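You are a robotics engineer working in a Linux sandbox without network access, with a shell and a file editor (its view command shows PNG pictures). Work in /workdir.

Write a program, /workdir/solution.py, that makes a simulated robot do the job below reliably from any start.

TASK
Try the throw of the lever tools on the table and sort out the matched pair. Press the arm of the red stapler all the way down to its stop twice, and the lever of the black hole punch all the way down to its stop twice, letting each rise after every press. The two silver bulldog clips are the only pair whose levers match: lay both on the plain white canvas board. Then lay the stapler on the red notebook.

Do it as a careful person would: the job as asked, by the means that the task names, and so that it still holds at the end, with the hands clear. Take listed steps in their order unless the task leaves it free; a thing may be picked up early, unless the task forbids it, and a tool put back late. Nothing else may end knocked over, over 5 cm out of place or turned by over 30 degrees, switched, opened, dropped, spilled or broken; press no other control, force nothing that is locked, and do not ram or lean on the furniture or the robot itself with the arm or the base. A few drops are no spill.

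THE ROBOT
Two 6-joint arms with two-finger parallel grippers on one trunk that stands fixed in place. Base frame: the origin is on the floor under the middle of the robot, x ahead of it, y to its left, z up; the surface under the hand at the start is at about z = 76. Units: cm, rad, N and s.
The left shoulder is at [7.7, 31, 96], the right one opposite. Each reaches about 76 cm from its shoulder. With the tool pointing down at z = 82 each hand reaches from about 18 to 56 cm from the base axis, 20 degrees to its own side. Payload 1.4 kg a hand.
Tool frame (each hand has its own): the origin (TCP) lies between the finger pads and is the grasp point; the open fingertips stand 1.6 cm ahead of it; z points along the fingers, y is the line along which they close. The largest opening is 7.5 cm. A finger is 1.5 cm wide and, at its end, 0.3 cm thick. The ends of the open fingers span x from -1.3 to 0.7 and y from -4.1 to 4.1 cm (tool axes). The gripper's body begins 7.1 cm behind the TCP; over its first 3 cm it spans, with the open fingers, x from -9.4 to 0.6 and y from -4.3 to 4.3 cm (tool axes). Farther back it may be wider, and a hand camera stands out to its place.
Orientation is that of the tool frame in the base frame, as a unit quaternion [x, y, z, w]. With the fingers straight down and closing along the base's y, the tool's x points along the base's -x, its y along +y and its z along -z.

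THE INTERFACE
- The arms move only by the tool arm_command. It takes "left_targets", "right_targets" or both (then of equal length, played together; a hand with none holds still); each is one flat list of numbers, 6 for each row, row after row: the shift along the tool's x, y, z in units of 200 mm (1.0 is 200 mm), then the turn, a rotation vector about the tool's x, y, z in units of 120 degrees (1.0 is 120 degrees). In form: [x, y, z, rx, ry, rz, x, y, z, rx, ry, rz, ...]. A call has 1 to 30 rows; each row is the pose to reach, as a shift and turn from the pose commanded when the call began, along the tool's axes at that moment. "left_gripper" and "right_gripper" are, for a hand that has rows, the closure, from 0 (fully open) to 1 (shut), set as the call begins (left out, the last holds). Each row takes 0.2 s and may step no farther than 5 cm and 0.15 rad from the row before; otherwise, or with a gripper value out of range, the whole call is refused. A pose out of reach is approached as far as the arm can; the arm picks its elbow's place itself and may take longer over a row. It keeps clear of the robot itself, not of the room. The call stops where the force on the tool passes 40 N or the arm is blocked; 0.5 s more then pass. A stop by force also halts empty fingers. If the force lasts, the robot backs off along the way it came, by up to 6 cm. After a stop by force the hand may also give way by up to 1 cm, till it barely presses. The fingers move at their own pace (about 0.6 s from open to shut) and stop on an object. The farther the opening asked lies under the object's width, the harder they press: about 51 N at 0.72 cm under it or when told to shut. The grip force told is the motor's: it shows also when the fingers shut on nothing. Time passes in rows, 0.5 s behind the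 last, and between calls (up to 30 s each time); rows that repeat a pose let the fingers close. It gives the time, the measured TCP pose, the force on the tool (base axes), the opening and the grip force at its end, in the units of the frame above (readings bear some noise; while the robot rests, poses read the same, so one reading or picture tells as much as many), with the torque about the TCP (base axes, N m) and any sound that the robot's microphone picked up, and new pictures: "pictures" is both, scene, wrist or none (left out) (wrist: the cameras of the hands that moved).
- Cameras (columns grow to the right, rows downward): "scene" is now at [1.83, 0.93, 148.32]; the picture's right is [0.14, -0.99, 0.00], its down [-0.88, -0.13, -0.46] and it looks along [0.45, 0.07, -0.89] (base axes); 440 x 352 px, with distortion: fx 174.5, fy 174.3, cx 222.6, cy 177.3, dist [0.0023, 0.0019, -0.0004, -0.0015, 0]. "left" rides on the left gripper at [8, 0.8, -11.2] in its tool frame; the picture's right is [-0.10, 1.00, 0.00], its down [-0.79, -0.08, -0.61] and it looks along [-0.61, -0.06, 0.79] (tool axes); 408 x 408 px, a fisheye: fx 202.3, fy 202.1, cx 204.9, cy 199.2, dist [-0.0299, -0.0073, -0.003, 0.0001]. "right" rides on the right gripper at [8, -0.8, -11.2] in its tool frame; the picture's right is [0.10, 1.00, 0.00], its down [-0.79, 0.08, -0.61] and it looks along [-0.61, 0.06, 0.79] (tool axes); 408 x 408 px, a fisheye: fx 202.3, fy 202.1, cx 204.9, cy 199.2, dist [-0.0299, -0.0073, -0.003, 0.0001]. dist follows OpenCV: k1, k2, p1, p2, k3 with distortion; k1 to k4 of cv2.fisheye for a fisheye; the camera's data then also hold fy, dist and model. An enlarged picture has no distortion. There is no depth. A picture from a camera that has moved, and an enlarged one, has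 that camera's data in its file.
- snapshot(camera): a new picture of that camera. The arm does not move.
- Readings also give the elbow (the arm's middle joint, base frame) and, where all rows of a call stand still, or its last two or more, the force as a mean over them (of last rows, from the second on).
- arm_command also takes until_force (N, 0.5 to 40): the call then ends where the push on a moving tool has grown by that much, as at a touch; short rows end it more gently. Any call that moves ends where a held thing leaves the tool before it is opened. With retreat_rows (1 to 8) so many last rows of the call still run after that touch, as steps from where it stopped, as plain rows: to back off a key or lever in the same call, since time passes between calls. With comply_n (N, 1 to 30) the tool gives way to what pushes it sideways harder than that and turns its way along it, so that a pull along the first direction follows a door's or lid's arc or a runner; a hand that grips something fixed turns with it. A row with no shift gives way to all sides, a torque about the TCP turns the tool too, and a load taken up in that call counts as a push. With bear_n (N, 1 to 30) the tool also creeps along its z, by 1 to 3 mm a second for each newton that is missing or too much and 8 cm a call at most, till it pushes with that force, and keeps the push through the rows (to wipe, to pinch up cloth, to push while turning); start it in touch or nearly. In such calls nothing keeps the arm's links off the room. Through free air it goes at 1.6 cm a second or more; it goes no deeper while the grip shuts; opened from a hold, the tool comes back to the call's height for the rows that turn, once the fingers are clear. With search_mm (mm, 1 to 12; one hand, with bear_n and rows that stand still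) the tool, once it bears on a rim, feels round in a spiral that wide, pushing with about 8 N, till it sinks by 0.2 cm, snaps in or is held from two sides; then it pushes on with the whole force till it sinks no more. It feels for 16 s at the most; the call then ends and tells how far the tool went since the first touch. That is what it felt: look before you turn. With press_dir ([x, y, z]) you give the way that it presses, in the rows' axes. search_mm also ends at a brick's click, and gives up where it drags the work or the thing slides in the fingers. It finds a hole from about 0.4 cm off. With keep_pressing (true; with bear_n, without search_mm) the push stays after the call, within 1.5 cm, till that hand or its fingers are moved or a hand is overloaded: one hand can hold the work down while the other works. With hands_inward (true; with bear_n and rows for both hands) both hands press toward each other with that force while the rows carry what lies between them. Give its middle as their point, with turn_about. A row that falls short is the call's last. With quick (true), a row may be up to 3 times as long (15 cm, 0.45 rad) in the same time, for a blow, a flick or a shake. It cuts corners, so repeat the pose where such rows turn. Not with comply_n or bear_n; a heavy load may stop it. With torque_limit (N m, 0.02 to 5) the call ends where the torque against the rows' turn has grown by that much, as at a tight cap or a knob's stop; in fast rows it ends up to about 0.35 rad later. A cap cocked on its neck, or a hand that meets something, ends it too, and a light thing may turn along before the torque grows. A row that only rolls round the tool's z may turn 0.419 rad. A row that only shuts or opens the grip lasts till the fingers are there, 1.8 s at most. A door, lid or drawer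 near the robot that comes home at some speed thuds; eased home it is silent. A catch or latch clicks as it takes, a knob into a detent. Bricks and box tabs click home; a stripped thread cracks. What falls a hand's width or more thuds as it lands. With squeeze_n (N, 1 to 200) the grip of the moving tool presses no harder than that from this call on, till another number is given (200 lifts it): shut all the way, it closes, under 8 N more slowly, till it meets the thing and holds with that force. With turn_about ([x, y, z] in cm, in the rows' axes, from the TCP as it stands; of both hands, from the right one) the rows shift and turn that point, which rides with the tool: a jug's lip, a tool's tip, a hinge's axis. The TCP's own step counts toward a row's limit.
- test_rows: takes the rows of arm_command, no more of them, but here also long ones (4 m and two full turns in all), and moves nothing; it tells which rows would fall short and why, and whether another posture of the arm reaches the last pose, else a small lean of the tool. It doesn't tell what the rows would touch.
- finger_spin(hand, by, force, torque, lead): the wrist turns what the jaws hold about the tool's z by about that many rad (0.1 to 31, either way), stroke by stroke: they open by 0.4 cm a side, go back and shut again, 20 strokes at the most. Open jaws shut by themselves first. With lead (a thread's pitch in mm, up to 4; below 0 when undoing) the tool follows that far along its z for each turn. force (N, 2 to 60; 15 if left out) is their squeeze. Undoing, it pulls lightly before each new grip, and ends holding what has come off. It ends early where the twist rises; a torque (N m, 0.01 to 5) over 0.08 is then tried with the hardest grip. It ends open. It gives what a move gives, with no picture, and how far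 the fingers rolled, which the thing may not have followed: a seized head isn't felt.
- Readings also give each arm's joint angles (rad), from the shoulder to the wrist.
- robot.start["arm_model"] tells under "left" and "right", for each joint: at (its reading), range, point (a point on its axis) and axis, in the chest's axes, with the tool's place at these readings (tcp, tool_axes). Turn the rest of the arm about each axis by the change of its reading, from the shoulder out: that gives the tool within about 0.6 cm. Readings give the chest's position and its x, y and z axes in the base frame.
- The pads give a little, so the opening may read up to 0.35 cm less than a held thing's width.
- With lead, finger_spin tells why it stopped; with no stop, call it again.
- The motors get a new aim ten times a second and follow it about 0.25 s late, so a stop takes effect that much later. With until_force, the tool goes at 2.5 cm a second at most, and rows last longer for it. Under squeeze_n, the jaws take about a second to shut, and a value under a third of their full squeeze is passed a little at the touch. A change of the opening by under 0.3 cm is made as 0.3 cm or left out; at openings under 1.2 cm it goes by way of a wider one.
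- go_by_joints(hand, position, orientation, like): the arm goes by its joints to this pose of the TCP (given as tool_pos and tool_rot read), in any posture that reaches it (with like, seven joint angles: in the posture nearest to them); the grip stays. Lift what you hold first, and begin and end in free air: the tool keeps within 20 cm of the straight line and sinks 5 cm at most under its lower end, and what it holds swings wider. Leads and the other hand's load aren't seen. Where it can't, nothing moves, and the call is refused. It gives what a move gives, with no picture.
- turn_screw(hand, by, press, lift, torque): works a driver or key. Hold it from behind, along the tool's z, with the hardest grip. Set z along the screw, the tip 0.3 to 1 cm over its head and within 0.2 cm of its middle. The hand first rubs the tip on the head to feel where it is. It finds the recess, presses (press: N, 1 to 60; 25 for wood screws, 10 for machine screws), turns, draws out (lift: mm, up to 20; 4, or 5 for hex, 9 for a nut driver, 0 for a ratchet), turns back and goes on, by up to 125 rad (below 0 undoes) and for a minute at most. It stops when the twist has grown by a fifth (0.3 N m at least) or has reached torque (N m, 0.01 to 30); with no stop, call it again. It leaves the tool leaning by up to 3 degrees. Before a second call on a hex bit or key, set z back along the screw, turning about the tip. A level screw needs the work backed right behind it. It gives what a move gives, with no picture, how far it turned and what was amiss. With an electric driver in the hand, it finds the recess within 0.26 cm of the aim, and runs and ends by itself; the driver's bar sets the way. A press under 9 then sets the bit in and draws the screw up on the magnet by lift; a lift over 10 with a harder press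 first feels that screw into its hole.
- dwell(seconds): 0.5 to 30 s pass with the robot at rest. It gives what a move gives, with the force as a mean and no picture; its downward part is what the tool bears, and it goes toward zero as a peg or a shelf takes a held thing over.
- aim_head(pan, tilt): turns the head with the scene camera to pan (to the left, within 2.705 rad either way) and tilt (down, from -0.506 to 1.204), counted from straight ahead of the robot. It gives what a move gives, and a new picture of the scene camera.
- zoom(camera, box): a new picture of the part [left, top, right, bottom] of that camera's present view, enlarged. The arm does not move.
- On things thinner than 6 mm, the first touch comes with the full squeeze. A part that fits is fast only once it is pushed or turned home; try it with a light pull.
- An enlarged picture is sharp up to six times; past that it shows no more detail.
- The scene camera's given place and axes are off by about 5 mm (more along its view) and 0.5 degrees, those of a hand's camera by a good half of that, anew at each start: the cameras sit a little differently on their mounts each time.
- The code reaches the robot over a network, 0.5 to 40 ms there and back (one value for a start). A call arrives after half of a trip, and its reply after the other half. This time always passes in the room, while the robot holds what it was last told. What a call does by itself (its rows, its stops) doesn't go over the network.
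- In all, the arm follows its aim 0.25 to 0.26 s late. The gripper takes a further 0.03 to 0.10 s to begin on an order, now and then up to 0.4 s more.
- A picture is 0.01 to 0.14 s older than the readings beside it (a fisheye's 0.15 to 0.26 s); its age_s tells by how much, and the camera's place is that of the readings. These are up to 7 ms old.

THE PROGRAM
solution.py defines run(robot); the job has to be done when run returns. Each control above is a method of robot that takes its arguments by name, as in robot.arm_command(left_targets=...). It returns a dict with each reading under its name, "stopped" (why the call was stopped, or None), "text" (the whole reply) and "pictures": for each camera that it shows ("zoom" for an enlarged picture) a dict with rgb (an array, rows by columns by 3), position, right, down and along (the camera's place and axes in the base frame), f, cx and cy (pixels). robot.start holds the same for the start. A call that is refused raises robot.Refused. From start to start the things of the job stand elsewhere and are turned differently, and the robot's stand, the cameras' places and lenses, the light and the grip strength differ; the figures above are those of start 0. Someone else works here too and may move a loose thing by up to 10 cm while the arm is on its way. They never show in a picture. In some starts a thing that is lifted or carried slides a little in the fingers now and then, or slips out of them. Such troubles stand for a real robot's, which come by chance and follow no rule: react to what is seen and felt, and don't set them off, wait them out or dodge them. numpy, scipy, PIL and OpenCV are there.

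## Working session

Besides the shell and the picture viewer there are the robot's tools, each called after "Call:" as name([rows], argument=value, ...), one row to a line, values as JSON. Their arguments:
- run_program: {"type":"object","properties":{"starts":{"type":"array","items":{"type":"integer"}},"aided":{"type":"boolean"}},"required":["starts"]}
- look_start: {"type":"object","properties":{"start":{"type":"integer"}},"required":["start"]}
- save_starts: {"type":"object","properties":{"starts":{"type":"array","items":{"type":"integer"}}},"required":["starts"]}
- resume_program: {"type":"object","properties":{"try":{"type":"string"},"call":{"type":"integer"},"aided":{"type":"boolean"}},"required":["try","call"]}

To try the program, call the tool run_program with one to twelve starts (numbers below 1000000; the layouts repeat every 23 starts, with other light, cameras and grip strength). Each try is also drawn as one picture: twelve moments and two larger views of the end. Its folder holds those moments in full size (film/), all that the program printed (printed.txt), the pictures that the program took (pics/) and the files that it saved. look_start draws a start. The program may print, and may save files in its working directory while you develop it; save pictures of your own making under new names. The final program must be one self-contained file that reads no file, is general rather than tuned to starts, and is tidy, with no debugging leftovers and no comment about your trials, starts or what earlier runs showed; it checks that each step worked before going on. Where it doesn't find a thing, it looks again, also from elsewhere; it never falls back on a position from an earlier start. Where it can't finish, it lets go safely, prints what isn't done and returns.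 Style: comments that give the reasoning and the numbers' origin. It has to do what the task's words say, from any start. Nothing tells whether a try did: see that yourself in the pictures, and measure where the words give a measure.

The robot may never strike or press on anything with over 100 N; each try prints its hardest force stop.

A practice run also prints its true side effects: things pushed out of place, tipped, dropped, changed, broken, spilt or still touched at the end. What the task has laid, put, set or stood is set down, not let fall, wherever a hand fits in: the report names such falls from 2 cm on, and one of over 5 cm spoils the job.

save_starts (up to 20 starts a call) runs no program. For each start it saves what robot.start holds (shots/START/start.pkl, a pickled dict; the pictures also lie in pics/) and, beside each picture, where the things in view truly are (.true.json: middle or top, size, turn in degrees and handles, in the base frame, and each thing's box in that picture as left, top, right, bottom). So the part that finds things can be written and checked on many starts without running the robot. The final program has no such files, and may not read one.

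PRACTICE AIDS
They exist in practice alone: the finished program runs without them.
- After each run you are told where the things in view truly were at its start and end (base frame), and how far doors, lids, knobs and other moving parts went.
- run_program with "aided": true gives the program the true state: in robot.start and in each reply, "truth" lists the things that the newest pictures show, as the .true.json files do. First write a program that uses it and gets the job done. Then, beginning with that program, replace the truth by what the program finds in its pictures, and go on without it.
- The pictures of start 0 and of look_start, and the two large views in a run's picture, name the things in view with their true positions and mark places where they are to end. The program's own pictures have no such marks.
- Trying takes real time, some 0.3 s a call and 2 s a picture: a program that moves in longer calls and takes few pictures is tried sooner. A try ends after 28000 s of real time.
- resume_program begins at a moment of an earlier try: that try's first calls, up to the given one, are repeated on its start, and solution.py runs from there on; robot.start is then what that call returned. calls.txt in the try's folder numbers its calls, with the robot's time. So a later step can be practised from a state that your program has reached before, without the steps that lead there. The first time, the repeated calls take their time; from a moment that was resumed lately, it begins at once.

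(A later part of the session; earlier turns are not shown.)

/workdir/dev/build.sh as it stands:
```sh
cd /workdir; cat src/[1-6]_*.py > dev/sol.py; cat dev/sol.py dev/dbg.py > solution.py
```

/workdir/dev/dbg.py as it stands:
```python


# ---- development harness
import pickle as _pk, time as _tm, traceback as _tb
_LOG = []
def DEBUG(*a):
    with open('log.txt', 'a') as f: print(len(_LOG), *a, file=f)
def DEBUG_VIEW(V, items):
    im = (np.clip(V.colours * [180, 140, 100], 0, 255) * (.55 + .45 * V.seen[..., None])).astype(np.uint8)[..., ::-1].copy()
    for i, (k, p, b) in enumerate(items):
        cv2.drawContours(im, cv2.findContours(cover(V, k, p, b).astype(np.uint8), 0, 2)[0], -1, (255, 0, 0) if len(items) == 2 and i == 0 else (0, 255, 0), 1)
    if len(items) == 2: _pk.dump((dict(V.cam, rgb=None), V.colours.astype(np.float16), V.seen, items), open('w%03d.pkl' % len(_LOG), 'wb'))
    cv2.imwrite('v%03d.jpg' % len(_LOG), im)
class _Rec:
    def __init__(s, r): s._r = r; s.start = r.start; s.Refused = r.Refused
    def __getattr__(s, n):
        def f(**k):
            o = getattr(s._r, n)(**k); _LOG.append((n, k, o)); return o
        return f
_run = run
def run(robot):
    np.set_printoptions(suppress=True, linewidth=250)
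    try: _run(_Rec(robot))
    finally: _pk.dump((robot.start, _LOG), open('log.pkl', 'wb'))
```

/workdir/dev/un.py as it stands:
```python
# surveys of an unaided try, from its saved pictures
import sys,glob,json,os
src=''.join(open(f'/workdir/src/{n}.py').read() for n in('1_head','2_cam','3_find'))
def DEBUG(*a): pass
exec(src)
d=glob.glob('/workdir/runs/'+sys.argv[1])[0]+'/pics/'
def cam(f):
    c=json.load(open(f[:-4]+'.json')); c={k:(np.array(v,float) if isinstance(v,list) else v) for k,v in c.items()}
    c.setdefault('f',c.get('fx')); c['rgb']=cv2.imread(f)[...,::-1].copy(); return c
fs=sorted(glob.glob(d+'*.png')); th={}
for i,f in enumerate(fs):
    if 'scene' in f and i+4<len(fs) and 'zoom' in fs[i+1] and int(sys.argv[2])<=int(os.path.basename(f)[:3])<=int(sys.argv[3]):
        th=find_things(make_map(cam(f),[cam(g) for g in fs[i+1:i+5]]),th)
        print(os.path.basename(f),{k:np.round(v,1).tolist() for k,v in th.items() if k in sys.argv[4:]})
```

Call:
run_program(starts=[312,313,314,315,316,317,318,319,320,321,322,327])

```text
start 312: the program ran to its end; ended at 267 s after 160 calls; force stops 0; side effects: none; picture: runs/032_start312/film.png
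truly, at the start (base frame, cm): stapler arm middle [39.2, 20.7, 80.1], turned to -0.0 degrees (shut 0.0, open 9.0); hole punch lever middle [41.9, -18.0, 81.8], turned to -0.0 degrees (shut 0.0, open 16.0); bulldog clip middle [29.1, 16.0, 76.8], turned 58.0 degrees; white canvas board middle [42.3, -4.3, 76.2], turned 90.0 degrees; bulldog clip middle [30.3, -18.4, 76.8], turned 178.0 degrees; stapler middle [39.2, 20.6, 77.6], turned 89.0 degrees; spare journal middle [61.8, -12.2, 76.7], turned -92.0 degrees; clip lever middle [29.7, 17.0, 77.3], turned to -31.0 degrees (shut -31.0, open 30.0); clip lever middle [29.1, -18.3, 77.3], turned to -31.0 degrees (shut -31.0, open 30.0); hole punch middle [43.0, -18.0, 78.0], turned -90.0 degrees; ribbon offcut middle [57.3, 27.1, 76.2], its own corners [[55.5, 28.8, 76.2], [57.8, 24.9, 76.2], [59.1, 25.5, 76.2], [56.8, 29.3, 76.2]], 100% lying open; wide flat brush middle [59.7, -24.1, 76.7], turned 0.0 degrees
truly, at the end (base frame, cm): stapler arm middle [62.3, -8.8, 81.5], turned to -0.0 degrees (shut 0.0, open 9.0); hole punch lever middle [42.0, -18.0, 81.8], turned to -0.0 degrees (shut 0.0, open 16.0); bulldog clip middle [45.3, -4.5, 77.2], turned 0.0 degrees; white canvas board middle [42.3, -4.3, 76.2], turned 90.0 degrees; bulldog clip middle [39.2, -4.5, 77.1], turned -179.0 degrees; stapler middle [62.2, -8.8, 79.0], turned -1.0 degrees; spare journal middle [61.8, -12.2, 76.7], turned -92.0 degrees; hole punch middle [43.0, -18.0, 78.0], turned -90.0 degrees; ribbon offcut middle [57.3, 27.1, 76.2], its own corners [[55.5, 28.8, 76.2], [57.8, 24.9, 76.2], [59.1, 25.5, 76.2], [56.8, 29.3, 76.2]], 100% lying open
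truly, parts that move: stapler arm turns from 0 (shut) to 9 (open) degrees: -0 at the start, -0 to 9 on the way, -0 at the end; hole punch lever turns from 0 (shut) to 16 (open) degrees: -0 at the start, -0 to 16 on the way, -0 at the end; clip lever turns from -31 (shut) to 30 (open) degrees: -31 at the start, -31 to -31 on the way, -31 at the end; clip lever turns from -31 (shut) to 30 (open) degrees: -31 at the start, -31 to -31 on the way, -31 at the end; wide flat brush bristles turns from -45 (shut) to 45 (open) degrees: 0.1 at the start, 0.1 to 0.1 on the way, 0.1 at the end; clip lever turns from -31 (shut) to 30 (open) degrees: -31 at the start, -31 to -31 on the way, -31 at the end; clip lever turns from -31 (shut) to 30 (open) degrees: -31 at the start, -31 to -31 on the way, -31 at the end; clip lever turns from -31 (shut) to 30 (open) degrees: -31 at the start, -31 to -31 on the way, -31 at the end
Done: both levers pressed twice, both clips on the board, the stapler on the notebook.

start 313: the program ran to its end; ended at 258 s after 155 calls; force stops 0; side effects: none; picture: runs/032_start313/film.png
truly, at the start (base frame, cm): stapler arm middle [41.3, 15.4, 80.2], turned to -0.0 degrees (shut 0.0, open 9.0); hole punch lever middle [41.9, -23.0, 81.8], turned to -0.0 degrees (shut 0.0, open 16.0); bulldog clip middle [28.4, 4.5, 76.8], turned -56.0 degrees; white canvas board middle [42.0, -7.0, 76.2], turned -124.0 degrees; bulldog clip middle [25.9, -5.1, 76.8], turned -31.0 degrees; stapler middle [41.2, 15.5, 77.7], turned -19.0 degrees; spare journal middle [63.7, -14.0, 76.7], turned -170.0 degrees; clip lever middle [26.9, -5.7, 77.3], turned to -31.0 degrees (shut -31.0, open 30.0); hole punch middle [43.0, -23.0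, 78.0], turned -90.0 degrees; clip lever middle [29.1, 3.5, 77.3], turned to -31.0 degrees (shut -31.0, open 30.0); wide flat brush middle [59.7, -29.1, 76.7], turned 0.0 degrees; large white paint tube middle [57.8, 61.6, 77.3], turned -91.0 degrees
truly, at the end (base frame, cm): stapler arm middle [63.8, -12.9, 81.5], turned to -0.0 degrees (shut 0.0, open 9.0); hole punch lever middle [42.0, -23.0, 81.8], turned to -0.0 degrees (shut 0.0, open 16.0); bulldog clip middle [40.1, -5.4, 77.2], turned -48.0 degrees; white canvas board middle [42.0, -7.0, 76.2], turned -124.0 degrees; bulldog clip middle [46.1, -8.6, 77.2], turned -31.0 degrees; stapler middle [63.6, -12.8, 79.0], turned -35.0 degrees; spare journal middle [63.7, -14.0, 76.7], turned -170.0 degrees; hole punch middle [43.0, -23.0, 78.0], turned -90.0 degrees; ribbon offcut middle [57.3, 22.1, 76.2], its own corners [[55.5, 23.8, 76.2], [57.8, 19.9, 76.2], [59.1, 20.5, 76.2], [56.8, 24.3, 76.2]], 100% lying open; large white paint tube middle [57.8, 61.6, 77.3], turned -91.0 degrees
truly, parts that move: stapler arm turns from 0 (shut) to 9 (open) degrees: -0 at the start, -0 to 9 on the way, -0 at the end; hole punch lever turns from 0 (shut) to 16 (open) degrees: -0 at the start, -0 to 16 on the way, -0 at the end; clip lever turns from -31 (shut) to 30 (open) degrees: -31 at the start, -31 to -31 on the way, -31 at the end; clip lever turns from -31 (shut) to 30 (open) degrees: -31 at the start, -31 to -31 on the way, -31 at the end; wide flat brush bristles turns from -45 (shut) to 45 (open) degrees: 0.1 at the start, 0.1 to 0.1 on the way, 0.1 at the end; clip lever turns from -31 (shut) to 30 (open) degrees: -31 at the start, -31 to -31 on the way, -31 at the end; clip lever turns from -31 (shut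) to 30 (open) degrees: -31 at the start, -31 to -31 on the way, -31 at the end; clip lever turns from -31 (shut) to 30 (open) degrees: -31 at the start, -31 to -31 on the way, -31 at the end
Done: both levers pressed twice, both clips on the board, the stapler on the notebook.

start 314: the program ran to its end; ended at 266 s after 158 calls; force stops 0; side effects: none; picture: runs/032_start314/film.png
truly, at the start (base frame, cm): stapler arm middle [43.2, 20.8, 80.1], turned to -0.0 degrees (shut 0.0, open 9.0); hole punch lever middle [41.9, -18.0, 81.8], turned to -0.0 degrees (shut 0.0, open 16.0); bulldog clip middle [37.1, 17.2, 76.8], turned 174.0 degrees; white canvas board middle [33.9, 3.9, 76.1], turned -106.0 degrees; bulldog clip middle [32.0, -17.0, 76.8], turned -64.0 degrees; stapler middle [43.2, 20.7, 77.6], turned 89.0 degrees; spare journal middle [61.7, -7.2, 76.7], turned 90.0 degrees; clip lever middle [32.5, -18.1, 77.3], turned to -31.0 degrees (shut -31.0, open 30.0); hole punch middle [43.0, -18.0, 78.0], turned -90.0 degrees; clip lever middle [35.9, 17.4, 77.3], turned to -31.0 degrees (shut -31.0, open 30.0); wide flat brush middle [59.7, -24.1, 76.7], turned 0.0 degrees; large white paint tube middle [57.8, 66.6, 77.3], turned -91.0 degrees
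truly, at the end (base frame, cm): stapler arm middle [61.2, -7.5, 81.5], turned to -0.0 degrees (shut 0.0, open 9.0); hole punch lever middle [42.0, -18.0, 81.8], turned to -0.0 degrees (shut 0.0, open 16.0); bulldog clip middle [30.9, 4.8, 77.1], turned 162.0 degrees; white canvas board middle [33.9, 3.9, 76.1], turned -106.0 degrees; bulldog clip middle [37.1, 3.2, 77.1], turned -31.0 degrees; stapler middle [61.0, -7.5, 79.0], turned 0.0 degrees; spare journal middle [61.7, -7.2, 76.7], turned 90.0 degrees; hole punch middle [43.0, -18.0, 78.0], turned -90.0 degrees; ribbon offcut middle [57.3, 27.1, 76.2], its own corners [[55.5, 28.8, 76.2], [57.8, 24.9, 76.2], [59.1, 25.5, 76.2], [56.8, 29.3, 76.2]], 100% lying open; clip lever middle [29.7, 5.2, 77.6], turned to -31.0 degrees (shut -31.0, open 30.0)
truly, parts that move: stapler arm turns from 0 (shut) to 9 (open) degrees: -0 at the start, -0 to 9 on the way, -0 at the end; hole punch lever turns from 0 (shut) to 16 (open) degrees: -0 at the start, -0 to 16 on the way, -0 at the end; clip lever turns from -31 (shut) to 30 (open) degrees: -31 at the start, -31 to -31 on the way, -31 at the end; clip lever turns from -31 (shut) to 30 (open) degrees: -31 at the start, -31 to -31 on the way, -31 at the end; wide flat brush bristles turns from -45 (shut) to 45 (open) degrees: 0.1 at the start, 0.1 to 0.1 on the way, 0.1 at the end; clip lever turns from -31 (shut) to 30 (open) degrees: -31 at the start, -31 to -31 on the way, -31 at the end; clip lever turns from -31 (shut) to 30 (open) degrees: -31 at the start, -31 to -31 on the way, -31 at the end; clip lever turns from -31 (shut) to 30 (open) degrees: -31 at the start, -31 to -31 on the way, -31 at the end
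Done: both levers pressed twice, both clips on the board, the stapler on the notebook.

start 315: the program ran to its end; ended at 273 s after 161 calls; force stops 0; side effects: none; picture: runs/032_start315/film.png
truly, at the start (base frame, cm): stapler arm middle [46.5, 21.8, 80.1], turned to -0.0 degrees (shut 0.0, open 9.0); hole punch lever middle [46.9, -23.0, 81.8], turned to -0.0 degrees (shut 0.0, open 16.0); bulldog clip middle [32.4, -5.4, 76.8], turned -108.0 degrees; white canvas board middle [40.1, -1.5, 76.1], turned -179.0 degrees; bulldog clip middle [48.1, -12.3, 76.8], turned 100.0 degrees; stapler middle [46.4, 21.9, 77.6], turned -51.0 degrees; spare journal middle [63.8, -7.9, 76.7], turned 175.0 degrees; clip lever middle [32.1, -6.5, 77.3], turned to -31.0 degrees (shut -31.0, open 30.0); clip lever middle [47.9, -11.1, 77.3], turned to -31.0 degrees (shut -31.0, open 30.0); hole punch middle [48.0, -23.0, 78.0], turned -90.0 degrees
truly, at the end (base frame, cm): stapler arm middle [64.0, -8.2, 81.5], turned to -0.0 degrees (shut 0.0, open 9.0); hole punch lever middle [47.0, -23.0, 81.8], turned to -0.0 degrees (shut 0.0, open 16.0); bulldog clip middle [40.1, -4.6, 77.1], turned -89.0 degrees; white canvas board middle [40.1, -1.5, 76.1], turned -179.0 degrees; bulldog clip middle [40.1, 1.6, 77.1], turned 91.0 degrees; stapler middle [63.9, -8.0, 79.0], turned -64.0 degrees; spare journal middle [63.8, -7.9, 76.7], turned 175.0 degrees; hole punch middle [48.1, -23.0, 78.0], turned -90.0 degrees; clip lever middle [40.1, -5.8, 77.6], turned to -31.0 degrees (shut -31.0, open 30.0)
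truly, parts that move: stapler arm turns from 0 (shut) to 9 (open) degrees: -0 at the start, -0 to 9 on the way, -0 at the end; hole punch lever turns from 0 (shut) to 16 (open) degrees: -0 at the start, -0 to 16 on the way, -0 at the end; clip lever turns from -31 (shut) to 30 (open) degrees: -31 at the start, -31 to -31 on the way, -31 at the end; clip lever turns from -31 (shut) to 30 (open) degrees: -31 at the start, -31 to -31 on the way, -31 at the end; clip lever turns from -31 (shut) to 30 (open) degrees: -31 at the start, -31 to -31 on the way, -31 at the end; wide flat brush bristles turns from -45 (shut) to 45 (open) degrees: 0.1 at the start, 0.1 to 0.1 on the way, 0.1 at the end; clip lever turns from -31 (shut) to 30 (open) degrees: -31 at the start, -31 to -31 on the way, -31 at the end; clip lever turns from -31 (shut) to 30 (open) degrees: -31 at the start, -31 to -31 on the way, -31 at the end
Done: both levers pressed twice, both clips on the board, the stapler on the notebook.

start 316: the program ran to its end; ended at 293 s after 174 calls; force stops 0; side effects: none; picture: runs/032_start316/film.png
truly, at the start (base frame, cm): stapler arm middle [44.7, 21.3, 80.1], turned to -0.0 degrees (shut 0.0, open 9.0); hole punch lever middle [41.9, -18.0, 81.8], turned to -0.0 degrees (shut 0.0, open 16.0); bulldog clip middle [35.3, 16.5, 76.8], turned -156.0 degrees; white canvas board middle [38.4, -4.0, 76.1], turned 85.0 degrees; bulldog clip middle [27.7, -10.1, 76.8], turned 153.0 degrees; stapler middle [44.7, 21.4, 77.6], turned -93.0 degrees; spare journal middle [62.3, 2.3, 76.7], turned -91.0 degrees; clip lever middle [26.7, -9.6, 77.3], turned to -31.0 degrees (shut -31.0, open 30.0); hole punch middle [43.0, -18.0, 78.0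], turned -90.0 degrees; clip lever middle [34.2, 16.0, 77.3], turned to -31.0 degrees (shut -31.0, open 30.0); wide flat brush middle [59.7, -24.1, 76.7], turned 0.0 degrees
truly, at the end (base frame, cm): stapler arm middle [62.3, 1.5, 81.5], turned to -0.0 degrees (shut 0.0, open 9.0); hole punch lever middle [42.0, -18.0, 81.8], turned to -0.0 degrees (shut 0.0, open 16.0); bulldog clip middle [40.0, -4.4, 77.1], turned 175.0 degrees; white canvas board middle [38.4, -4.0, 76.1], turned 85.0 degrees; bulldog clip middle [34.9, -3.7, 77.1], turned 177.0 degrees; stapler middle [62.1, 1.5, 79.0], turned -16.0 degrees; spare journal middle [62.3, 2.3, 76.7], turned -91.0 degrees; hole punch middle [43.1, -18.0, 78.0], turned -90.0 degrees; ribbon offcut middle [57.3, 27.1, 76.2], its own corners [[55.5, 28.8, 76.2], [57.8, 24.9, 76.2], [59.1, 25.5, 76.2], [56.8, 29.3, 76.2]], 100% lying open; clip lever middle [33.7, -3.7, 77.6], turned to -31.0 degrees (shut -31.0, open 30.0)
truly, parts that move: stapler arm turns from 0 (shut) to 9 (open) degrees: -0 at the start, -0 to 9 on the way, -0 at the end; hole punch lever turns from 0 (shut) to 16 (open) degrees: -0 at the start, -0 to 16 on the way, -0 at the end; clip lever turns from -31 (shut) to 30 (open) degrees: -31 at the start, -31 to -31 on the way, -31 at the end; clip lever turns from -31 (shut) to 30 (open) degrees: -31 at the start, -31 to -31 on the way, -31 at the end; clip lever turns from -31 (shut) to 30 (open) degrees: -31 at the start, -31 to -31 on the way, -31 at the end; wide flat brush bristles turns from -45 (shut) to 45 (open) degrees: 0.1 at the start, 0.1 to 0.1 on the way, 0.1 at the end; clip lever turns from -31 (shut) to 30 (open) degrees: -31 at the start, -31 to -31 on the way, -31 at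 the end; clip lever turns from -31 (shut) to 30 (open) degrees: -31 at the start, -31 to -31 on the way, -31 at the end
Setback: the stapler is not where it was
Done: both levers pressed twice, both clips on the board, the stapler on the notebook.

start 317: the program ran to its end; ended at 283 s after 173 calls; force stops 0; side effects: none; picture: runs/032_start317/film.png
truly, at the start (base frame, cm): stapler arm middle [39.3, 26.2, 80.1], turned to -0.0 degrees (shut 0.0, open 9.0); hole punch lever middle [46.9, -13.0, 81.8], turned to -0.0 degrees (shut 0.0, open 16.0); bulldog clip middle [30.8, 21.8, 76.8], turned 44.0 degrees; white canvas board middle [36.2, 9.9, 76.1], turned -58.0 degrees; bulldog clip middle [33.8, -3.9, 76.8], turned 160.0 degrees; stapler middle [39.3, 26.1, 77.6], turned 77.0 degrees; spare journal middle [70.4, 3.5, 76.7], turned 176.0 degrees; clip lever middle [32.7, -3.5, 77.3], turned to -31.0 degrees (shut -31.0, open 30.0); hole punch middle [48.0, -13.0, 78.0], turned -90.0 degrees; clip lever middle [31.7, 22.6, 77.3], turned to -31.0 degrees (shut -31.0, open 30.0)
truly, at the end (base frame, cm): stapler arm middle [70.8, 8.9, 81.5], turned to -0.0 degrees (shut 0.0, open 9.0); hole punch lever middle [47.0, -13.0, 81.8], turned to -0.0 degrees (shut 0.0, open 16.0); bulldog clip middle [33.6, 8.0, 77.1], turned 31.0 degrees; white canvas board middle [36.2, 9.9, 76.1], turned -58.0 degrees; bulldog clip middle [38.9, 11.5, 77.1], turned -147.0 degrees; stapler middle [70.6, 8.9, 79.0], turned -3.0 degrees; spare journal middle [70.4, 3.5, 76.7], turned 176.0 degrees; clip lever middle [37.9, 10.9, 77.6], turned to -31.0 degrees (shut -31.0, open 30.0); clip lever middle [34.7, 8.6, 77.6], turned to -31.0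 degrees (shut -31.0, open 30.0); hole punch middle [48.0, -13.0, 78.0], turned -90.0 degrees; ribbon offcut middle [62.3, 32.1, 76.2], its own corners [[60.5, 33.8, 76.2], [62.9, 29.9, 76.2], [64.1, 30.4, 76.2], [61.8, 34.3, 76.2]], 100% lying open
truly, parts that move: stapler arm turns from 0 (shut) to 9 (open) degrees: -0 at the start, -0 to 9 on the way, -0 at the end; hole punch lever turns from 0 (shut) to 16 (open) degrees: -0 at the start, -0 to 16 on the way, -0 at the end; clip lever turns from -31 (shut) to 30 (open) degrees: -31 at the start, -31 to -31 on the way, -31 at the end; clip lever turns from -31 (shut) to 30 (open) degrees: -31 at the start, -31 to -31 on the way, -31 at the end; wide flat brush bristles turns from -45 (shut) to 45 (open) degrees: 0.1 at the start, 0.1 to 0.1 on the way, 0.1 at the end; clip lever turns from -31 (shut) to 30 (open) degrees: -31 at the start, -31 to -31 on the way, -31 at the end; clip lever turns from -31 (shut) to 30 (open) degrees: -31 at the start, -31 to -31 on the way, -31 at the end; clip lever turns from -31 (shut) to 30 (open) degrees: -31 at the start, -31 to -31 on the way, -31 at the end
Setback: the fingers missed the stapler's lever
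Done: both levers pressed twice, both clips on the board, the stapler on the notebook.

start 318: the program ran to its end; ended at 264 s after 152 calls; force stops 0; side effects: none; picture: runs/032_start318/film.png
truly, at the start (base frame, cm): stapler arm middle [39.8, 24.1, 80.1], turned to -0.0 degrees (shut 0.0, open 9.0); hole punch lever middle [41.9, -18.0, 81.8], turned to -0.0 degrees (shut 0.0, open 16.0); bulldog clip middle [24.8, -1.3, 76.8], turned -117.0 degrees; white canvas board middle [41.8, -0.4, 76.1], turned -179.0 degrees; bulldog clip middle [25.6, -16.7, 76.8], turned 120.0 degrees; stapler middle [39.7, 24.1, 77.6], turned 19.0 degrees; spare journal middle [62.1, -6.4, 76.7], turned 1.0 degrees; clip lever middle [24.3, -2.3, 77.3], turned to -31.0 degrees (shut -31.0, open 30.0); clip lever middle [25.0, -15.7, 77.3], turned to -31.0 degrees (shut -31.0, open 30.0); hole punch middle [43.0, -18.0, 78.0], turned -90.0 degrees; ribbon offcut middle [57.3, 27.1, 76.2], its own corners [[55.5, 28.8, 76.2], [57.8, 25.0, 76.2], [59.1, 25.5, 76.2], [56.8, 29.3, 76.2]], 100% lying open; large white paint tube middle [57.8, 66.6, 77.3], turned -91.0 degrees; wide flat brush middle [59.7, -24.1, 76.7], turned 0.0 degrees
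truly, at the end (base frame, cm): stapler arm middle [62.0, -5.8, 81.5], turned to -0.0 degrees (shut 0.0, open 9.0); hole punch lever middle [42.0, -18.0, 81.8], turned to -0.0 degrees (shut 0.0, open 16.0); bulldog clip middle [41.8, 3.1, 77.1], turned -91.0 degrees; white canvas board middle [41.8, -0.4, 76.1], turned -179.0 degrees; bulldog clip middle [41.7, -3.3, 77.1], turned -90.0 degrees; stapler middle [62.0, -5.9, 79.0], turned 77.0 degrees; spare journal middle [62.1, -6.4, 76.7], turned 1.0 degrees; hole punch middle [43.0, -18.0, 78.0], turned -90.0 degrees; ribbon offcut middle [57.3, 27.1, 76.2], its own corners [[55.5, 28.8, 76.2], [57.8, 25.0, 76.2], [59.1, 25.5, 76.2], [56.8, 29.3, 76.2]], 100% lying open
truly, parts that move: stapler arm turns from 0 (shut) to 9 (open) degrees: -0 at the start, -0 to 9 on the way, -0 at the end; hole punch lever turns from 0 (shut) to 16 (open) degrees: -0 at the start, -0 to 16 on the way, -0 at the end; clip lever turns from -31 (shut) to 30 (open) degrees: -31 at the start, -31 to -31 on the way, -31 at the end; clip lever turns from -31 (shut) to 30 (open) degrees: -31 at the start, -31 to -31 on the way, -31 at the end; clip lever turns from -31 (shut) to 30 (open) degrees: -31 at the start, -31 to -31 on the way, -31 at the end; wide flat brush bristles turns from -45 (shut) to 45 (open) degrees: 0.1 at the start, 0.1 to 0.1 on the way, 0.1 at the end; clip lever turns from -31 (shut) to 30 (open) degrees: -31 at the start, -31 to -31 on the way, -31 at the end; clip lever turns from -31 (shut) to 30 (open) degrees: -31 at the start, -31 to -31 on the way, -31 at the end
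Done: both levers pressed twice, both clips on the board, the stapler on the notebook.

start 319: the program ran to its end; ended at 261 s after 156 calls; force stops 0; side effects: none; picture: runs/032_start319/film.png
truly, at the start (base frame, cm): stapler arm middle [39.2, 14.9, 80.1], turned to -0.0 degrees (shut 0.0, open 9.0); hole punch lever middle [41.9, -18.0, 81.8], turned to -0.0 degrees (shut 0.0, open 16.0); bulldog clip middle [28.4, 18.4, 76.8], turned -17.0 degrees; white canvas board middle [33.3, -1.5, 76.1], turned 70.0 degrees; bulldog clip middle [24.5, -18.1, 76.8], turned 29.0 degrees; stapler middle [39.2, 15.0, 77.6], turned -106.0 degrees; spare journal middle [62.6, -6.5, 76.7], turned 18.0 degrees; clip lever middle [29.5, 18.1, 77.3], turned to -31.0 degrees (shut -31.0, open 30.0); clip lever middle [25.5, -17.5, 77.3], turned to -31.0 degrees (shut -31.0, open 30.0); hole punch middle [43.0, -18.0, 78.0], turned -90.0 degrees; ribbon offcut middle [57.3, 27.1, 76.2], its own corners [[55.5, 28.8, 76.2], [57.8, 24.9, 76.2], [59.1, 25.5, 76.2], [56.8, 29.3, 76.2]], 100% lying open; wide flat brush middle [59.7, -24.1, 76.7], turned 0.0 degrees
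truly, at the end (base frame, cm): stapler arm middle [60.5, -6.8, 81.5], turned to -0.0 degrees (shut 0.0, open 9.0); hole punch lever middle [41.9, -18.0, 81.8], turned to -0.0 degrees (shut 0.0, open 16.0); bulldog clip middle [37.8, -1.8, 77.1], turned -22.0 degrees; white canvas board middle [33.3, -1.5, 76.1], turned 70.0 degrees; bulldog clip middle [30.2, 0.0, 77.1], turned -22.0 degrees; stapler middle [60.4, -6.6, 79.0], turned -58.0 degrees; spare journal middle [62.6, -6.5, 76.7], turned 18.0 degrees; hole punch middle [43.0, -18.0, 78.0], turned -90.0 degrees; ribbon offcut middle [57.3, 27.1, 76.2], its own corners [[55.5, 28.8, 76.2], [57.8, 24.9, 76.2], [59.1, 25.5, 76.2], [56.8, 29.3, 76.2]], 100% lying open
truly, parts that move: stapler arm turns from 0 (shut) to 9 (open) degrees: -0 at the start, -0 to 9 on the way, -0 at the end; hole punch lever turns from 0 (shut) to 16 (open) degrees: -0 at the start, -0 to 16 on the way, -0 at the end; clip lever turns from -31 (shut) to 30 (open) degrees: -31 at the start, -31 to -31 on the way, -31 at the end; clip lever turns from -31 (shut) to 30 (open) degrees: -31 at the start, -31 to -31 on the way, -31 at the end; wide flat brush bristles turns from -45 (shut) to 45 (open) degrees: 0.1 at the start, 0.1 to 0.1 on the way, 0.1 at the end; clip lever turns from -31 (shut) to 30 (open) degrees: -31 at the start, -31 to -31 on the way, -31 at the end; clip lever turns from -31 (shut) to 30 (open) degrees: -31 at the start, -31 to -31 on the way, -31 at the end; clip lever turns from -31 (shut) to 30 (open) degrees: -31 at the start, -31 to -31 on the way, -31 at the end
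Done: both levers pressed twice, both clips on the board, the stapler on the notebook.

start 320: the program ran to its end; ended at 263 s after 153 calls; force stops 0; side effects: none; picture: runs/032_start320/film.png
truly, at the start (base frame, cm): stapler arm middle [44.5, 22.4, 80.1], turned to -0.0 degrees (shut 0.0, open 9.0); hole punch lever middle [41.9, -13.0, 81.8], turned to -0.0 degrees (shut 0.0, open 16.0); bulldog clip middle [36.8, 20.5, 76.8], turned 143.0 degrees; white canvas board middle [30.3, 7.0, 76.1], turned 111.0 degrees; bulldog clip middle [43.1, 7.5, 76.8], turned -93.0 degrees; stapler middle [44.5, 22.5, 77.6], turned -83.0 degrees; spare journal middle [63.1, -0.7, 76.7], turned 20.0 degrees; clip lever middle [35.9, 21.2, 77.3], turned to -31.0 degrees (shut -31.0, open 30.0); hole punch middle [43.0, -13.0, 78.0], turned -90.0 degrees; clip lever middle [43.0, 6.3, 77.3], turned to -31.0 degrees (shut -31.0, open 30.0); ribbon offcut middle [57.3, 32.1, 76.2], its own corners [[55.5, 33.8, 76.2], [57.8, 30.0, 76.2], [59.1, 30.5, 76.2], [56.8, 34.3, 76.2]], 100% lying open; wide flat brush middle [59.7, -19.1, 76.7], turned 0.0 degrees
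truly, at the end (base frame, cm): stapler arm middle [63.3, -0.7, 81.5], turned to -0.0 degrees (shut 0.0, open 9.0); hole punch lever middle [42.0, -13.0, 81.8], turned to -0.0 degrees (shut 0.0, open 16.0); bulldog clip middle [33.3, 7.9, 77.1], turned -160.0 degrees; white canvas board middle [30.3, 7.0, 76.1], turned 111.0 degrees; bulldog clip middle [27.4, 5.7, 77.1], turned 21.0 degrees; stapler middle [63.2, -0.6, 79.0], turned -54.0 degrees; spare journal middle [63.1, -0.7, 76.7], turned 20.0 degrees; ribbon offcut middle [57.3, 32.1, 76.2], its own corners [[55.5, 33.8, 76.2], [57.8, 30.0, 76.2], [59.1, 30.5, 76.2], [56.8, 34.3, 76.2]], 100% lying open; hole punch middle [43.0, -13.0, 78.0], turned -90.0 degrees; clip lever middle [32.2, 7.5, 77.6], turned to -31.0 degrees (shut -31.0, open 30.0); clip lever middle [28.5, 6.1, 77.6], turned to -31.0 degrees (shut -31.0, open 30.0)
truly, parts that move: stapler arm turns from 0 (shut) to 9 (open) degrees: -0 at the start, -0 to 9 on the way, -0 at the end; hole punch lever turns from 0 (shut) to 16 (open) degrees: -0 at the start, -0 to 16 on the way, -0 at the end; clip lever turns from -31 (shut) to 30 (open) degrees: -31 at the start, -31 to -31 on the way, -31 at the end; clip lever turns from -31 (shut) to 30 (open) degrees: -31 at the start, -31 to -31 on the way, -31 at the end; clip lever turns from -31 (shut) to 30 (open) degrees: -31 at the start, -31 to -31 on the way, -31 at the end; wide flat brush bristles turns from -45 (shut) to 45 (open) degrees: 0.1 at the start, 0.1 to 0.1 on the way, 0.1 at the end; clip lever turns from -31 (shut) to 30 (open) degrees: -31 at the start, -31 to -31 on the way, -31 at the end; clip lever turns from -31 (shut) to 30 (open) degrees: -31 at the start, -31 to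 -31 on the way, -31 at the end
Done: both levers pressed twice, both clips on the board, the stapler on the notebook.

start 321: the program ran to its end; ended at 268 s after 161 calls; force stops 0; side effects: none; picture: runs/032_start321/film.png
truly, at the start (base frame, cm): stapler arm middle [34.4, 21.5, 80.1], turned to -0.0 degrees (shut 0.0, open 9.0); hole punch lever middle [36.9, -18.0, 81.8], turned to -0.0 degrees (shut 0.0, open 16.0); bulldog clip middle [24.8, 2.5, 76.8], turned 166.0 degrees; white canvas board middle [35.4, 1.9, 76.2], turned 45.0 degrees; bulldog clip middle [26.2, -22.0, 76.8], turned 146.0 degrees; stapler middle [34.4, 21.6, 77.6], turned -109.0 degrees; spare journal middle [57.0, 0.3, 76.7], turned -167.0 degrees; hole punch middle [38.0, -18.0, 78.0], turned -90.0 degrees; clip lever middle [25.2, -21.3, 77.3], turned to -31.0 degrees (shut -31.0, open 30.0); clip lever middle [23.6, 2.7, 77.3], turned to -31.0 degrees (shut -31.0, open 30.0); ribbon offcut middle [52.3, 27.1, 76.2], its own corners [[50.5, 28.8, 76.2], [52.8, 24.9, 76.2], [54.1, 25.5, 76.2], [51.8, 29.3, 76.2]], 100% lying open; wide flat brush middle [54.7, -24.1, 76.7], turned 0.0 degrees; large pink paint tube middle [63.2, 18.7, 77.4], turned -82.0 degrees; large peach paint tube middle [63.6, 24.0, 77.4], turned -90.0 degrees
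truly, at the end (base frame, cm): stapler arm middle [54.6, 0.4, 81.5], turned to -0.0 degrees (shut 0.0, open 9.0); hole punch lever middle [37.0, -18.0, 81.8], turned to -0.0 degrees (shut 0.0, open 16.0); bulldog clip middle [33.3, 4.0, 77.1], turned 133.0 degrees; white canvas board middle [35.4, 1.9, 76.2], turned 45.0 degrees; bulldog clip middle [37.1, 0.2, 77.2], turned 136.0 degrees; stapler middle [54.6, 0.5, 79.0], turned -92.0 degrees; spare journal middle [57.0, 0.3, 76.7], turned -167.0 degrees; hole punch middle [38.0, -18.0, 78.0], turned -90.0 degrees; ribbon offcut middle [52.3, 27.1, 76.2], its own corners [[50.5, 28.8, 76.2], [52.8, 24.9, 76.2], [54.1, 25.5, 76.2], [51.8, 29.3, 76.2]], 100% lying open; large white paint tube middle [52.8, 66.6, 77.3], turned -91.0 degrees; wide flat brush middle [54.7, -24.1, 76.7], turned 0.0 degrees; clip lever middle [32.5, 4.9, 77.6], turned to -31.0 degrees (shut -31.0, open 30.0); white mixing dish middle [63.5, 47.0, 77.7], turned -90.0 degrees
truly, parts that move: stapler arm turns from 0 (shut) to 9 (open) degrees: -0 at the start, -0 to 9 on the way, -0 at the end; hole punch lever turns from 0 (shut) to 16 (open) degrees: -0 at the start, -0 to 16 on the way, -0 at the end; clip lever turns from -31 (shut) to 30 (open) degrees: -31 at the start, -31 to -31 on the way, -31 at the end; clip lever turns from -31 (shut) to 30 (open) degrees: -31 at the start, -31 to -31 on the way, -31 at the end; wide flat brush bristles turns from -45 (shut) to 45 (open) degrees: 0.1 at the start, 0.1 to 0.1 on the way, 0.1 at the end; clip lever turns from -31 (shut) to 30 (open) degrees: -31 at the start, -31 to -31 on the way, -31 at the end; clip lever turns from -31 (shut) to 30 (open) degrees: -31 at the start, -31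 to -31 on the way, -31 at the end; clip lever turns from -31 (shut) to 30 (open) degrees: -31 at the start, -31 to -31 on the way, -31 at the end
Setback: the clip is not where it was
Done: both levers pressed twice, both clips on the board, the stapler on the notebook.

start 322: the program ran to its end; ended at 278 s after 165 calls; force stops 0; side effects: none; picture: runs/032_start322/film.png
truly, at the start (base frame, cm): stapler arm middle [46.7, 19.5, 80.1], turned to -0.0 degrees (shut 0.0, open 9.0); hole punch lever middle [46.9, -23.0, 81.8], turned to -0.0 degrees (shut 0.0, open 16.0); bulldog clip middle [30.1, -1.4, 76.8], turned -70.0 degrees; white canvas board middle [39.5, 2.0, 76.1], turned -175.0 degrees; bulldog clip middle [29.8, -21.5, 76.8], turned 104.0 degrees; stapler middle [46.8, 19.4, 77.6], turned 123.0 degrees; spare journal middle [64.1, -6.4, 76.7], turned 85.0 degrees; clip lever middle [30.5, -2.5, 77.3], turned to -31.0 degrees (shut -31.0, open 30.0); clip lever middle [29.5, -20.3, 77.3], turned to -31.0 degrees (shut -31.0, open 30.0); hole punch middle [48.0, -23.0, 78.0], turned -90.0 degrees
truly, at the end (base frame, cm): stapler arm middle [63.7, -3.2, 81.5], turned to -0.0 degrees (shut 0.0, open 9.0); hole punch lever middle [46.9, -23.0, 81.8], turned to -0.0 degrees (shut 0.0, open 16.0); bulldog clip middle [40.1, 6.4, 77.1], turned -85.0 degrees; white canvas board middle [39.5, 2.0, 76.1], turned -175.0 degrees; bulldog clip middle [39.4, -0.6, 77.1], turned 95.0 degrees; stapler middle [63.8, -3.2, 79.0], turned 175.0 degrees; spare journal middle [64.1, -6.4, 76.7], turned 85.0 degrees; hole punch middle [48.0, -23.0, 78.0], turned -90.0 degrees
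truly, parts that move: stapler arm turns from 0 (shut) to 9 (open) degrees: -0 at the start, -0 to 9 on the way, -0 at the end; hole punch lever turns from 0 (shut) to 16 (open) degrees: -0 at the start, -0 to 16 on the way, -0 at the end; clip lever turns from -31 (shut) to 30 (open) degrees: -31 at the start, -31 to -31 on the way, -31 at the end; clip lever turns from -31 (shut) to 30 (open) degrees: -31 at the start, -31 to -31 on the way, -31 at the end; clip lever turns from -31 (shut) to 30 (open) degrees: -31 at the start, -31 to -31 on the way, -31 at the end; wide flat brush bristles turns from -45 (shut) to 45 (open) degrees: 0.1 at the start, 0.1 to 0.1 on the way, 0.1 at the end; clip lever turns from -31 (shut) to 30 (open) degrees: -31 at the start, -31 to -31 on the way, -31 at the end; clip lever turns from -31 (shut) to 30 (open) degrees: -31 at the start, -31 to -31 on the way, -31 at the end
Done: both levers pressed twice, both clips on the board, the stapler on the notebook.

start 327: the program ran to its end; ended at 462 s after 285 calls; force stops 0; side effects: none; picture: runs/032_start327/film.png
truly, at the start (base frame, cm): stapler arm middle [33.2, 12.8, 80.1], turned to -0.0 degrees (shut 0.0, open 9.0); hole punch lever middle [63.6, -18.4, 81.8], turned to -0.0 degrees (shut 0.0, open 16.0); bulldog clip middle [38.2, 0.4, 76.8], turned 100.0 degrees; white canvas board middle [45.4, -12.0, 76.1], turned 130.0 degrees; bulldog clip middle [50.1, -21.9, 76.8], turned -12.0 degrees; stapler middle [33.4, 12.7, 77.6], turned 162.0 degrees; spare journal middle [71.7, 1.4, 76.7], turned 150.0 degrees; clip lever middle [38.0, 1.6, 77.3], turned to -31.0 degrees (shut -31.0, open 30.0); ribbon offcut middle [42.6, 24.4,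 76.2], its own corners [[40.1, 24.3, 76.2], [44.5, 23.2, 76.2], [45.0, 24.5, 76.2], [40.7, 25.5, 76.2]], 100% lying open; large peach paint tube middle [52.8, 30.1, 77.4], turned -45.0 degrees; large pink paint tube middle [56.2, 26.1, 77.4], turned -37.0 degrees; white mixing dish middle [36.4, 46.3, 77.7], turned -45.0 degrees; tube cap middle [62.6, 28.4, 77.9], turned 145.0 degrees; hole punch middle [64.3, -17.7, 78.0], turned -45.0 degrees
truly, at the end (base frame, cm): stapler arm middle [71.2, 1.8, 81.5], turned to -0.0 degrees (shut 0.0, open 9.0); hole punch lever middle [64.7, -17.8, 81.8], turned to -0.0 degrees (shut 0.0, open 16.0); bulldog clip middle [47.6, -10.1, 77.1], turned 42.0 degrees; white canvas board middle [45.4, -12.0, 76.1], turned 130.0 degrees; bulldog clip middle [42.8, -14.0, 77.1], turned 40.0 degrees; stapler middle [71.3, 1.9, 79.0], turned -150.0 degrees; spare journal middle [71.7, 1.4, 76.7], turned 150.0 degrees; large white paint tube middle [15.0, 52.7, 77.3], turned -46.0 degrees; white mixing dish middle [36.4, 46.3, 77.7], turned -45.0 degrees; grey mixing dish middle [31.1, 53.8, 77.7], turned -45.0 degrees; nozzle cap middle [21.7, 59.2, 78.2], turned -46.0 degrees; large yellow paint tube middle [10.2, 57.4, 77.3], turned -45.0 degrees; nozzle cap middle [16.8, 64.1, 78.2], turned -45.0 degrees; green mixing dish middle [27.9, 64.0, 77.7], turned -45.0 degrees; brown board card middle [44.9, 54.8, 76.1], turned -53.0 degrees; cream board card middle [38.2, 62.9, 76.1], turned -39.0 degrees
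truly, parts that move: stapler arm turns from 0 (shut) to 9 (open) degrees: -0 at the start, -0 to 9 on the way, -0 at the end; hole punch lever turns from 0 (shut) to 16 (open) degrees: -0 at the start, -0 to 16 on the way, -0 at the end; clip lever turns from -31 (shut) to 30 (open) degrees: -31 at the start, -31 to -31 on the way, -31 at the end; clip lever turns from -31 (shut) to 30 (open) degrees: -31 at the start, -31 to -31 on the way, -31 at the end; clip lever turns from -31 (shut) to 30 (open) degrees: -31 at the start, -31 to -31 on the way, -31 at the end; clip lever turns from -31 (shut) to 30 (open) degrees: -31 at the start, -31 to -31 on the way, -31 at the end; clip lever turns from -31 (shut) to 30 (open) degrees: -31 at the start, -31 to -31 on the way, -31 at the end; clip lever turns from -31 (shut) to 30 (open) degrees: -31 at the start, -31 to -31 on the way, -31 at the end
Setback: the fingers missed the hole punch's lever
Setback: the fingers missed the hole punch's lever
Setback: the fingers missed the hole punch's lever
Setback: the fingers missed the hole punch's lever
Done: both levers pressed twice, both clips on the board, the stapler on the notebook.
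```

```bash
cd /workdir; export OMP_NUM_THREADS=1; python dev/un.py 032_start317 0 75 stapler; python dev/un.py 032_start316 0 999 stapler; python dev/un.py 032_start327 30 260 "hole punch"; sh dev/build.sh
```

```text
004_scene.png {'stapler': [[39.1, 26.0, 1.4]]}
030_scene.png {'stapler': [[39.8, 34.5, 1.4]]}
061_scene.png {'stapler': [[39.8, 34.5, 1.4]]}
004_scene.png {'stapler': [[44.9, 21.4, 4.7]]}
025_scene.png {'stapler': [[40.6, 16.6, 4.5]]}
061_scene.png {'stapler': [[40.6, 16.6, 4.5]]}
097_scene.png {'stapler': [[40.6, 16.6, 4.5]]}
128_scene.png {'stapler': [[40.6, 16.6, 4.5]]}
164_scene.png {'stapler': [[40.6, 16.6, 4.5]]}
200_scene.png {'stapler': [[61.8, 1.8, 6.0]]}
045_scene.png {'hole punch': [[63.5, -17.4, 0.8]]}
074_scene.png {'hole punch': [[63.7, -17.3, 0.8]]}
098_scene.png {'hole punch': [[64.1, -17.1, 0.8]]}
123_scene.png {'hole punch': [[64.4, -16.9, 0.8]]}
142_scene.png {'hole punch': [[64.4, -16.9, 0.8]]}
190_scene.png {'hole punch': [[64.6, -16.8, 0.8]]}
219_scene.png {'hole punch': [[64.6, -16.8, 0.8]]}
251_scene.png {'hole punch': [[64.6, -16.8, 0.8]]}
```

Call:
run_program(starts=[327], aided=true)

```text
start 327: the program ran to its end; ended at 531 s after 333 calls; force stops 1, the hardest at 40 N; side effects: none; picture: runs/033_start327/film.png
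truly, at the start (base frame, cm): stapler arm middle [33.2, 12.8, 80.1], turned to -0.0 degrees (shut 0.0, open 9.0); hole punch lever middle [63.6, -18.4, 81.8], turned to -0.0 degrees (shut 0.0, open 16.0); bulldog clip middle [38.2, 0.4, 76.8], turned 100.0 degrees; white canvas board middle [45.4, -12.0, 76.1], turned 130.0 degrees; bulldog clip middle [50.1, -21.9, 76.8], turned -12.0 degrees; stapler middle [33.4, 12.7, 77.6], turned 162.0 degrees; spare journal middle [71.7, 1.4, 76.7], turned 150.0 degrees; clip lever middle [38.0, 1.6, 77.3], turned to -31.0 degrees (shut -31.0, open 30.0); ribbon offcut middle [42.6, 24.4, 76.2], its own corners [[40.1, 24.3, 76.2], [44.5, 23.2, 76.2], [45.0, 24.5, 76.2], [40.7, 25.5, 76.2]], 100% lying open; large peach paint tube middle [52.8, 30.1, 77.4], turned -45.0 degrees; large pink paint tube middle [56.2, 26.1, 77.4], turned -37.0 degrees; white mixing dish middle [36.4, 46.3, 77.7], turned -45.0 degrees; tube cap middle [62.6, 28.4, 77.9], turned 145.0 degrees; hole punch middle [64.3, -17.7, 78.0], turned -45.0 degrees
truly, at the end (base frame, cm): stapler arm middle [71.3, 1.8, 81.5], turned to -0.0 degrees (shut 0.0, open 9.0); hole punch lever middle [65.1, -17.8, 81.8], turned to -0.0 degrees (shut 0.0, open 16.0); bulldog clip middle [47.8, -10.0, 77.1], turned 42.0 degrees; white canvas board middle [45.4, -12.0, 76.1], turned 130.0 degrees; bulldog clip middle [43.0, -13.8, 77.1], turned 40.0 degrees; stapler middle [71.4, 1.8, 79.0], turned -151.0 degrees; spare journal middle [71.7, 1.4, 76.7], turned 150.0 degrees; white mixing dish middle [36.4, 46.3, 77.7], turned -45.0 degrees; large white paint tube middle [15.0, 52.7, 77.3], turned -46.0 degrees; grey mixing dish middle [31.1, 53.8, 77.7], turned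 -45.0 degrees; nozzle cap middle [21.7, 59.2, 78.2], turned -46.0 degrees; large yellow paint tube middle [10.2, 57.4, 77.3], turned -45.0 degrees; nozzle cap middle [16.8, 64.1, 78.2], turned -45.0 degrees; green mixing dish middle [27.9, 64.0, 77.7], turned -45.0 degrees; brown board card middle [44.9, 54.8, 76.1], turned -53.0 degrees; cream board card middle [38.2, 62.9, 76.1], turned -39.0 degrees
truly, parts that move: stapler arm turns from 0 (shut) to 9 (open) degrees: -0 at the start, -0 to 9 on the way, -0 at the end; hole punch lever turns from 0 (shut) to 16 (open) degrees: -0 at the start, -0 to 16 on the way, -0 at the end; clip lever turns from -31 (shut) to 30 (open) degrees: -31 at the start, -31 to -31 on the way, -31 at the end; clip lever turns from -31 (shut) to 30 (open) degrees: -31 at the start, -31 to -31 on the way, -31 at the end; clip lever turns from -31 (shut) to 30 (open) degrees: -31 at the start, -31 to -31 on the way, -31 at the end; clip lever turns from -31 (shut) to 30 (open) degrees: -31 at the start, -31 to -31 on the way, -31 at the end; clip lever turns from -31 (shut) to 30 (open) degrees: -31 at the start, -31 to -31 on the way, -31 at the end; clip lever turns from -31 (shut) to 30 (open) degrees: -31 at the start, -31 to -31 on the way, -31 at the end
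Setback: the right arm stopped: stopped in row 3 (right hand): the force on the tool passed its limit at 40 N (the readings are from after the stop); the commanded pose is now the measured one
Setback: the fingers missed the hole punch's lever
Setback: the fingers missed the hole punch's lever
Setback: the fingers missed the hole punch's lever
Setback: the fingers missed the hole punch's lever
Setback: the fingers missed the hole punch's lever
Setback: the fingers missed the hole punch's lever
Done: both levers pressed twice, both clips on the board, the stapler on the notebook.
```

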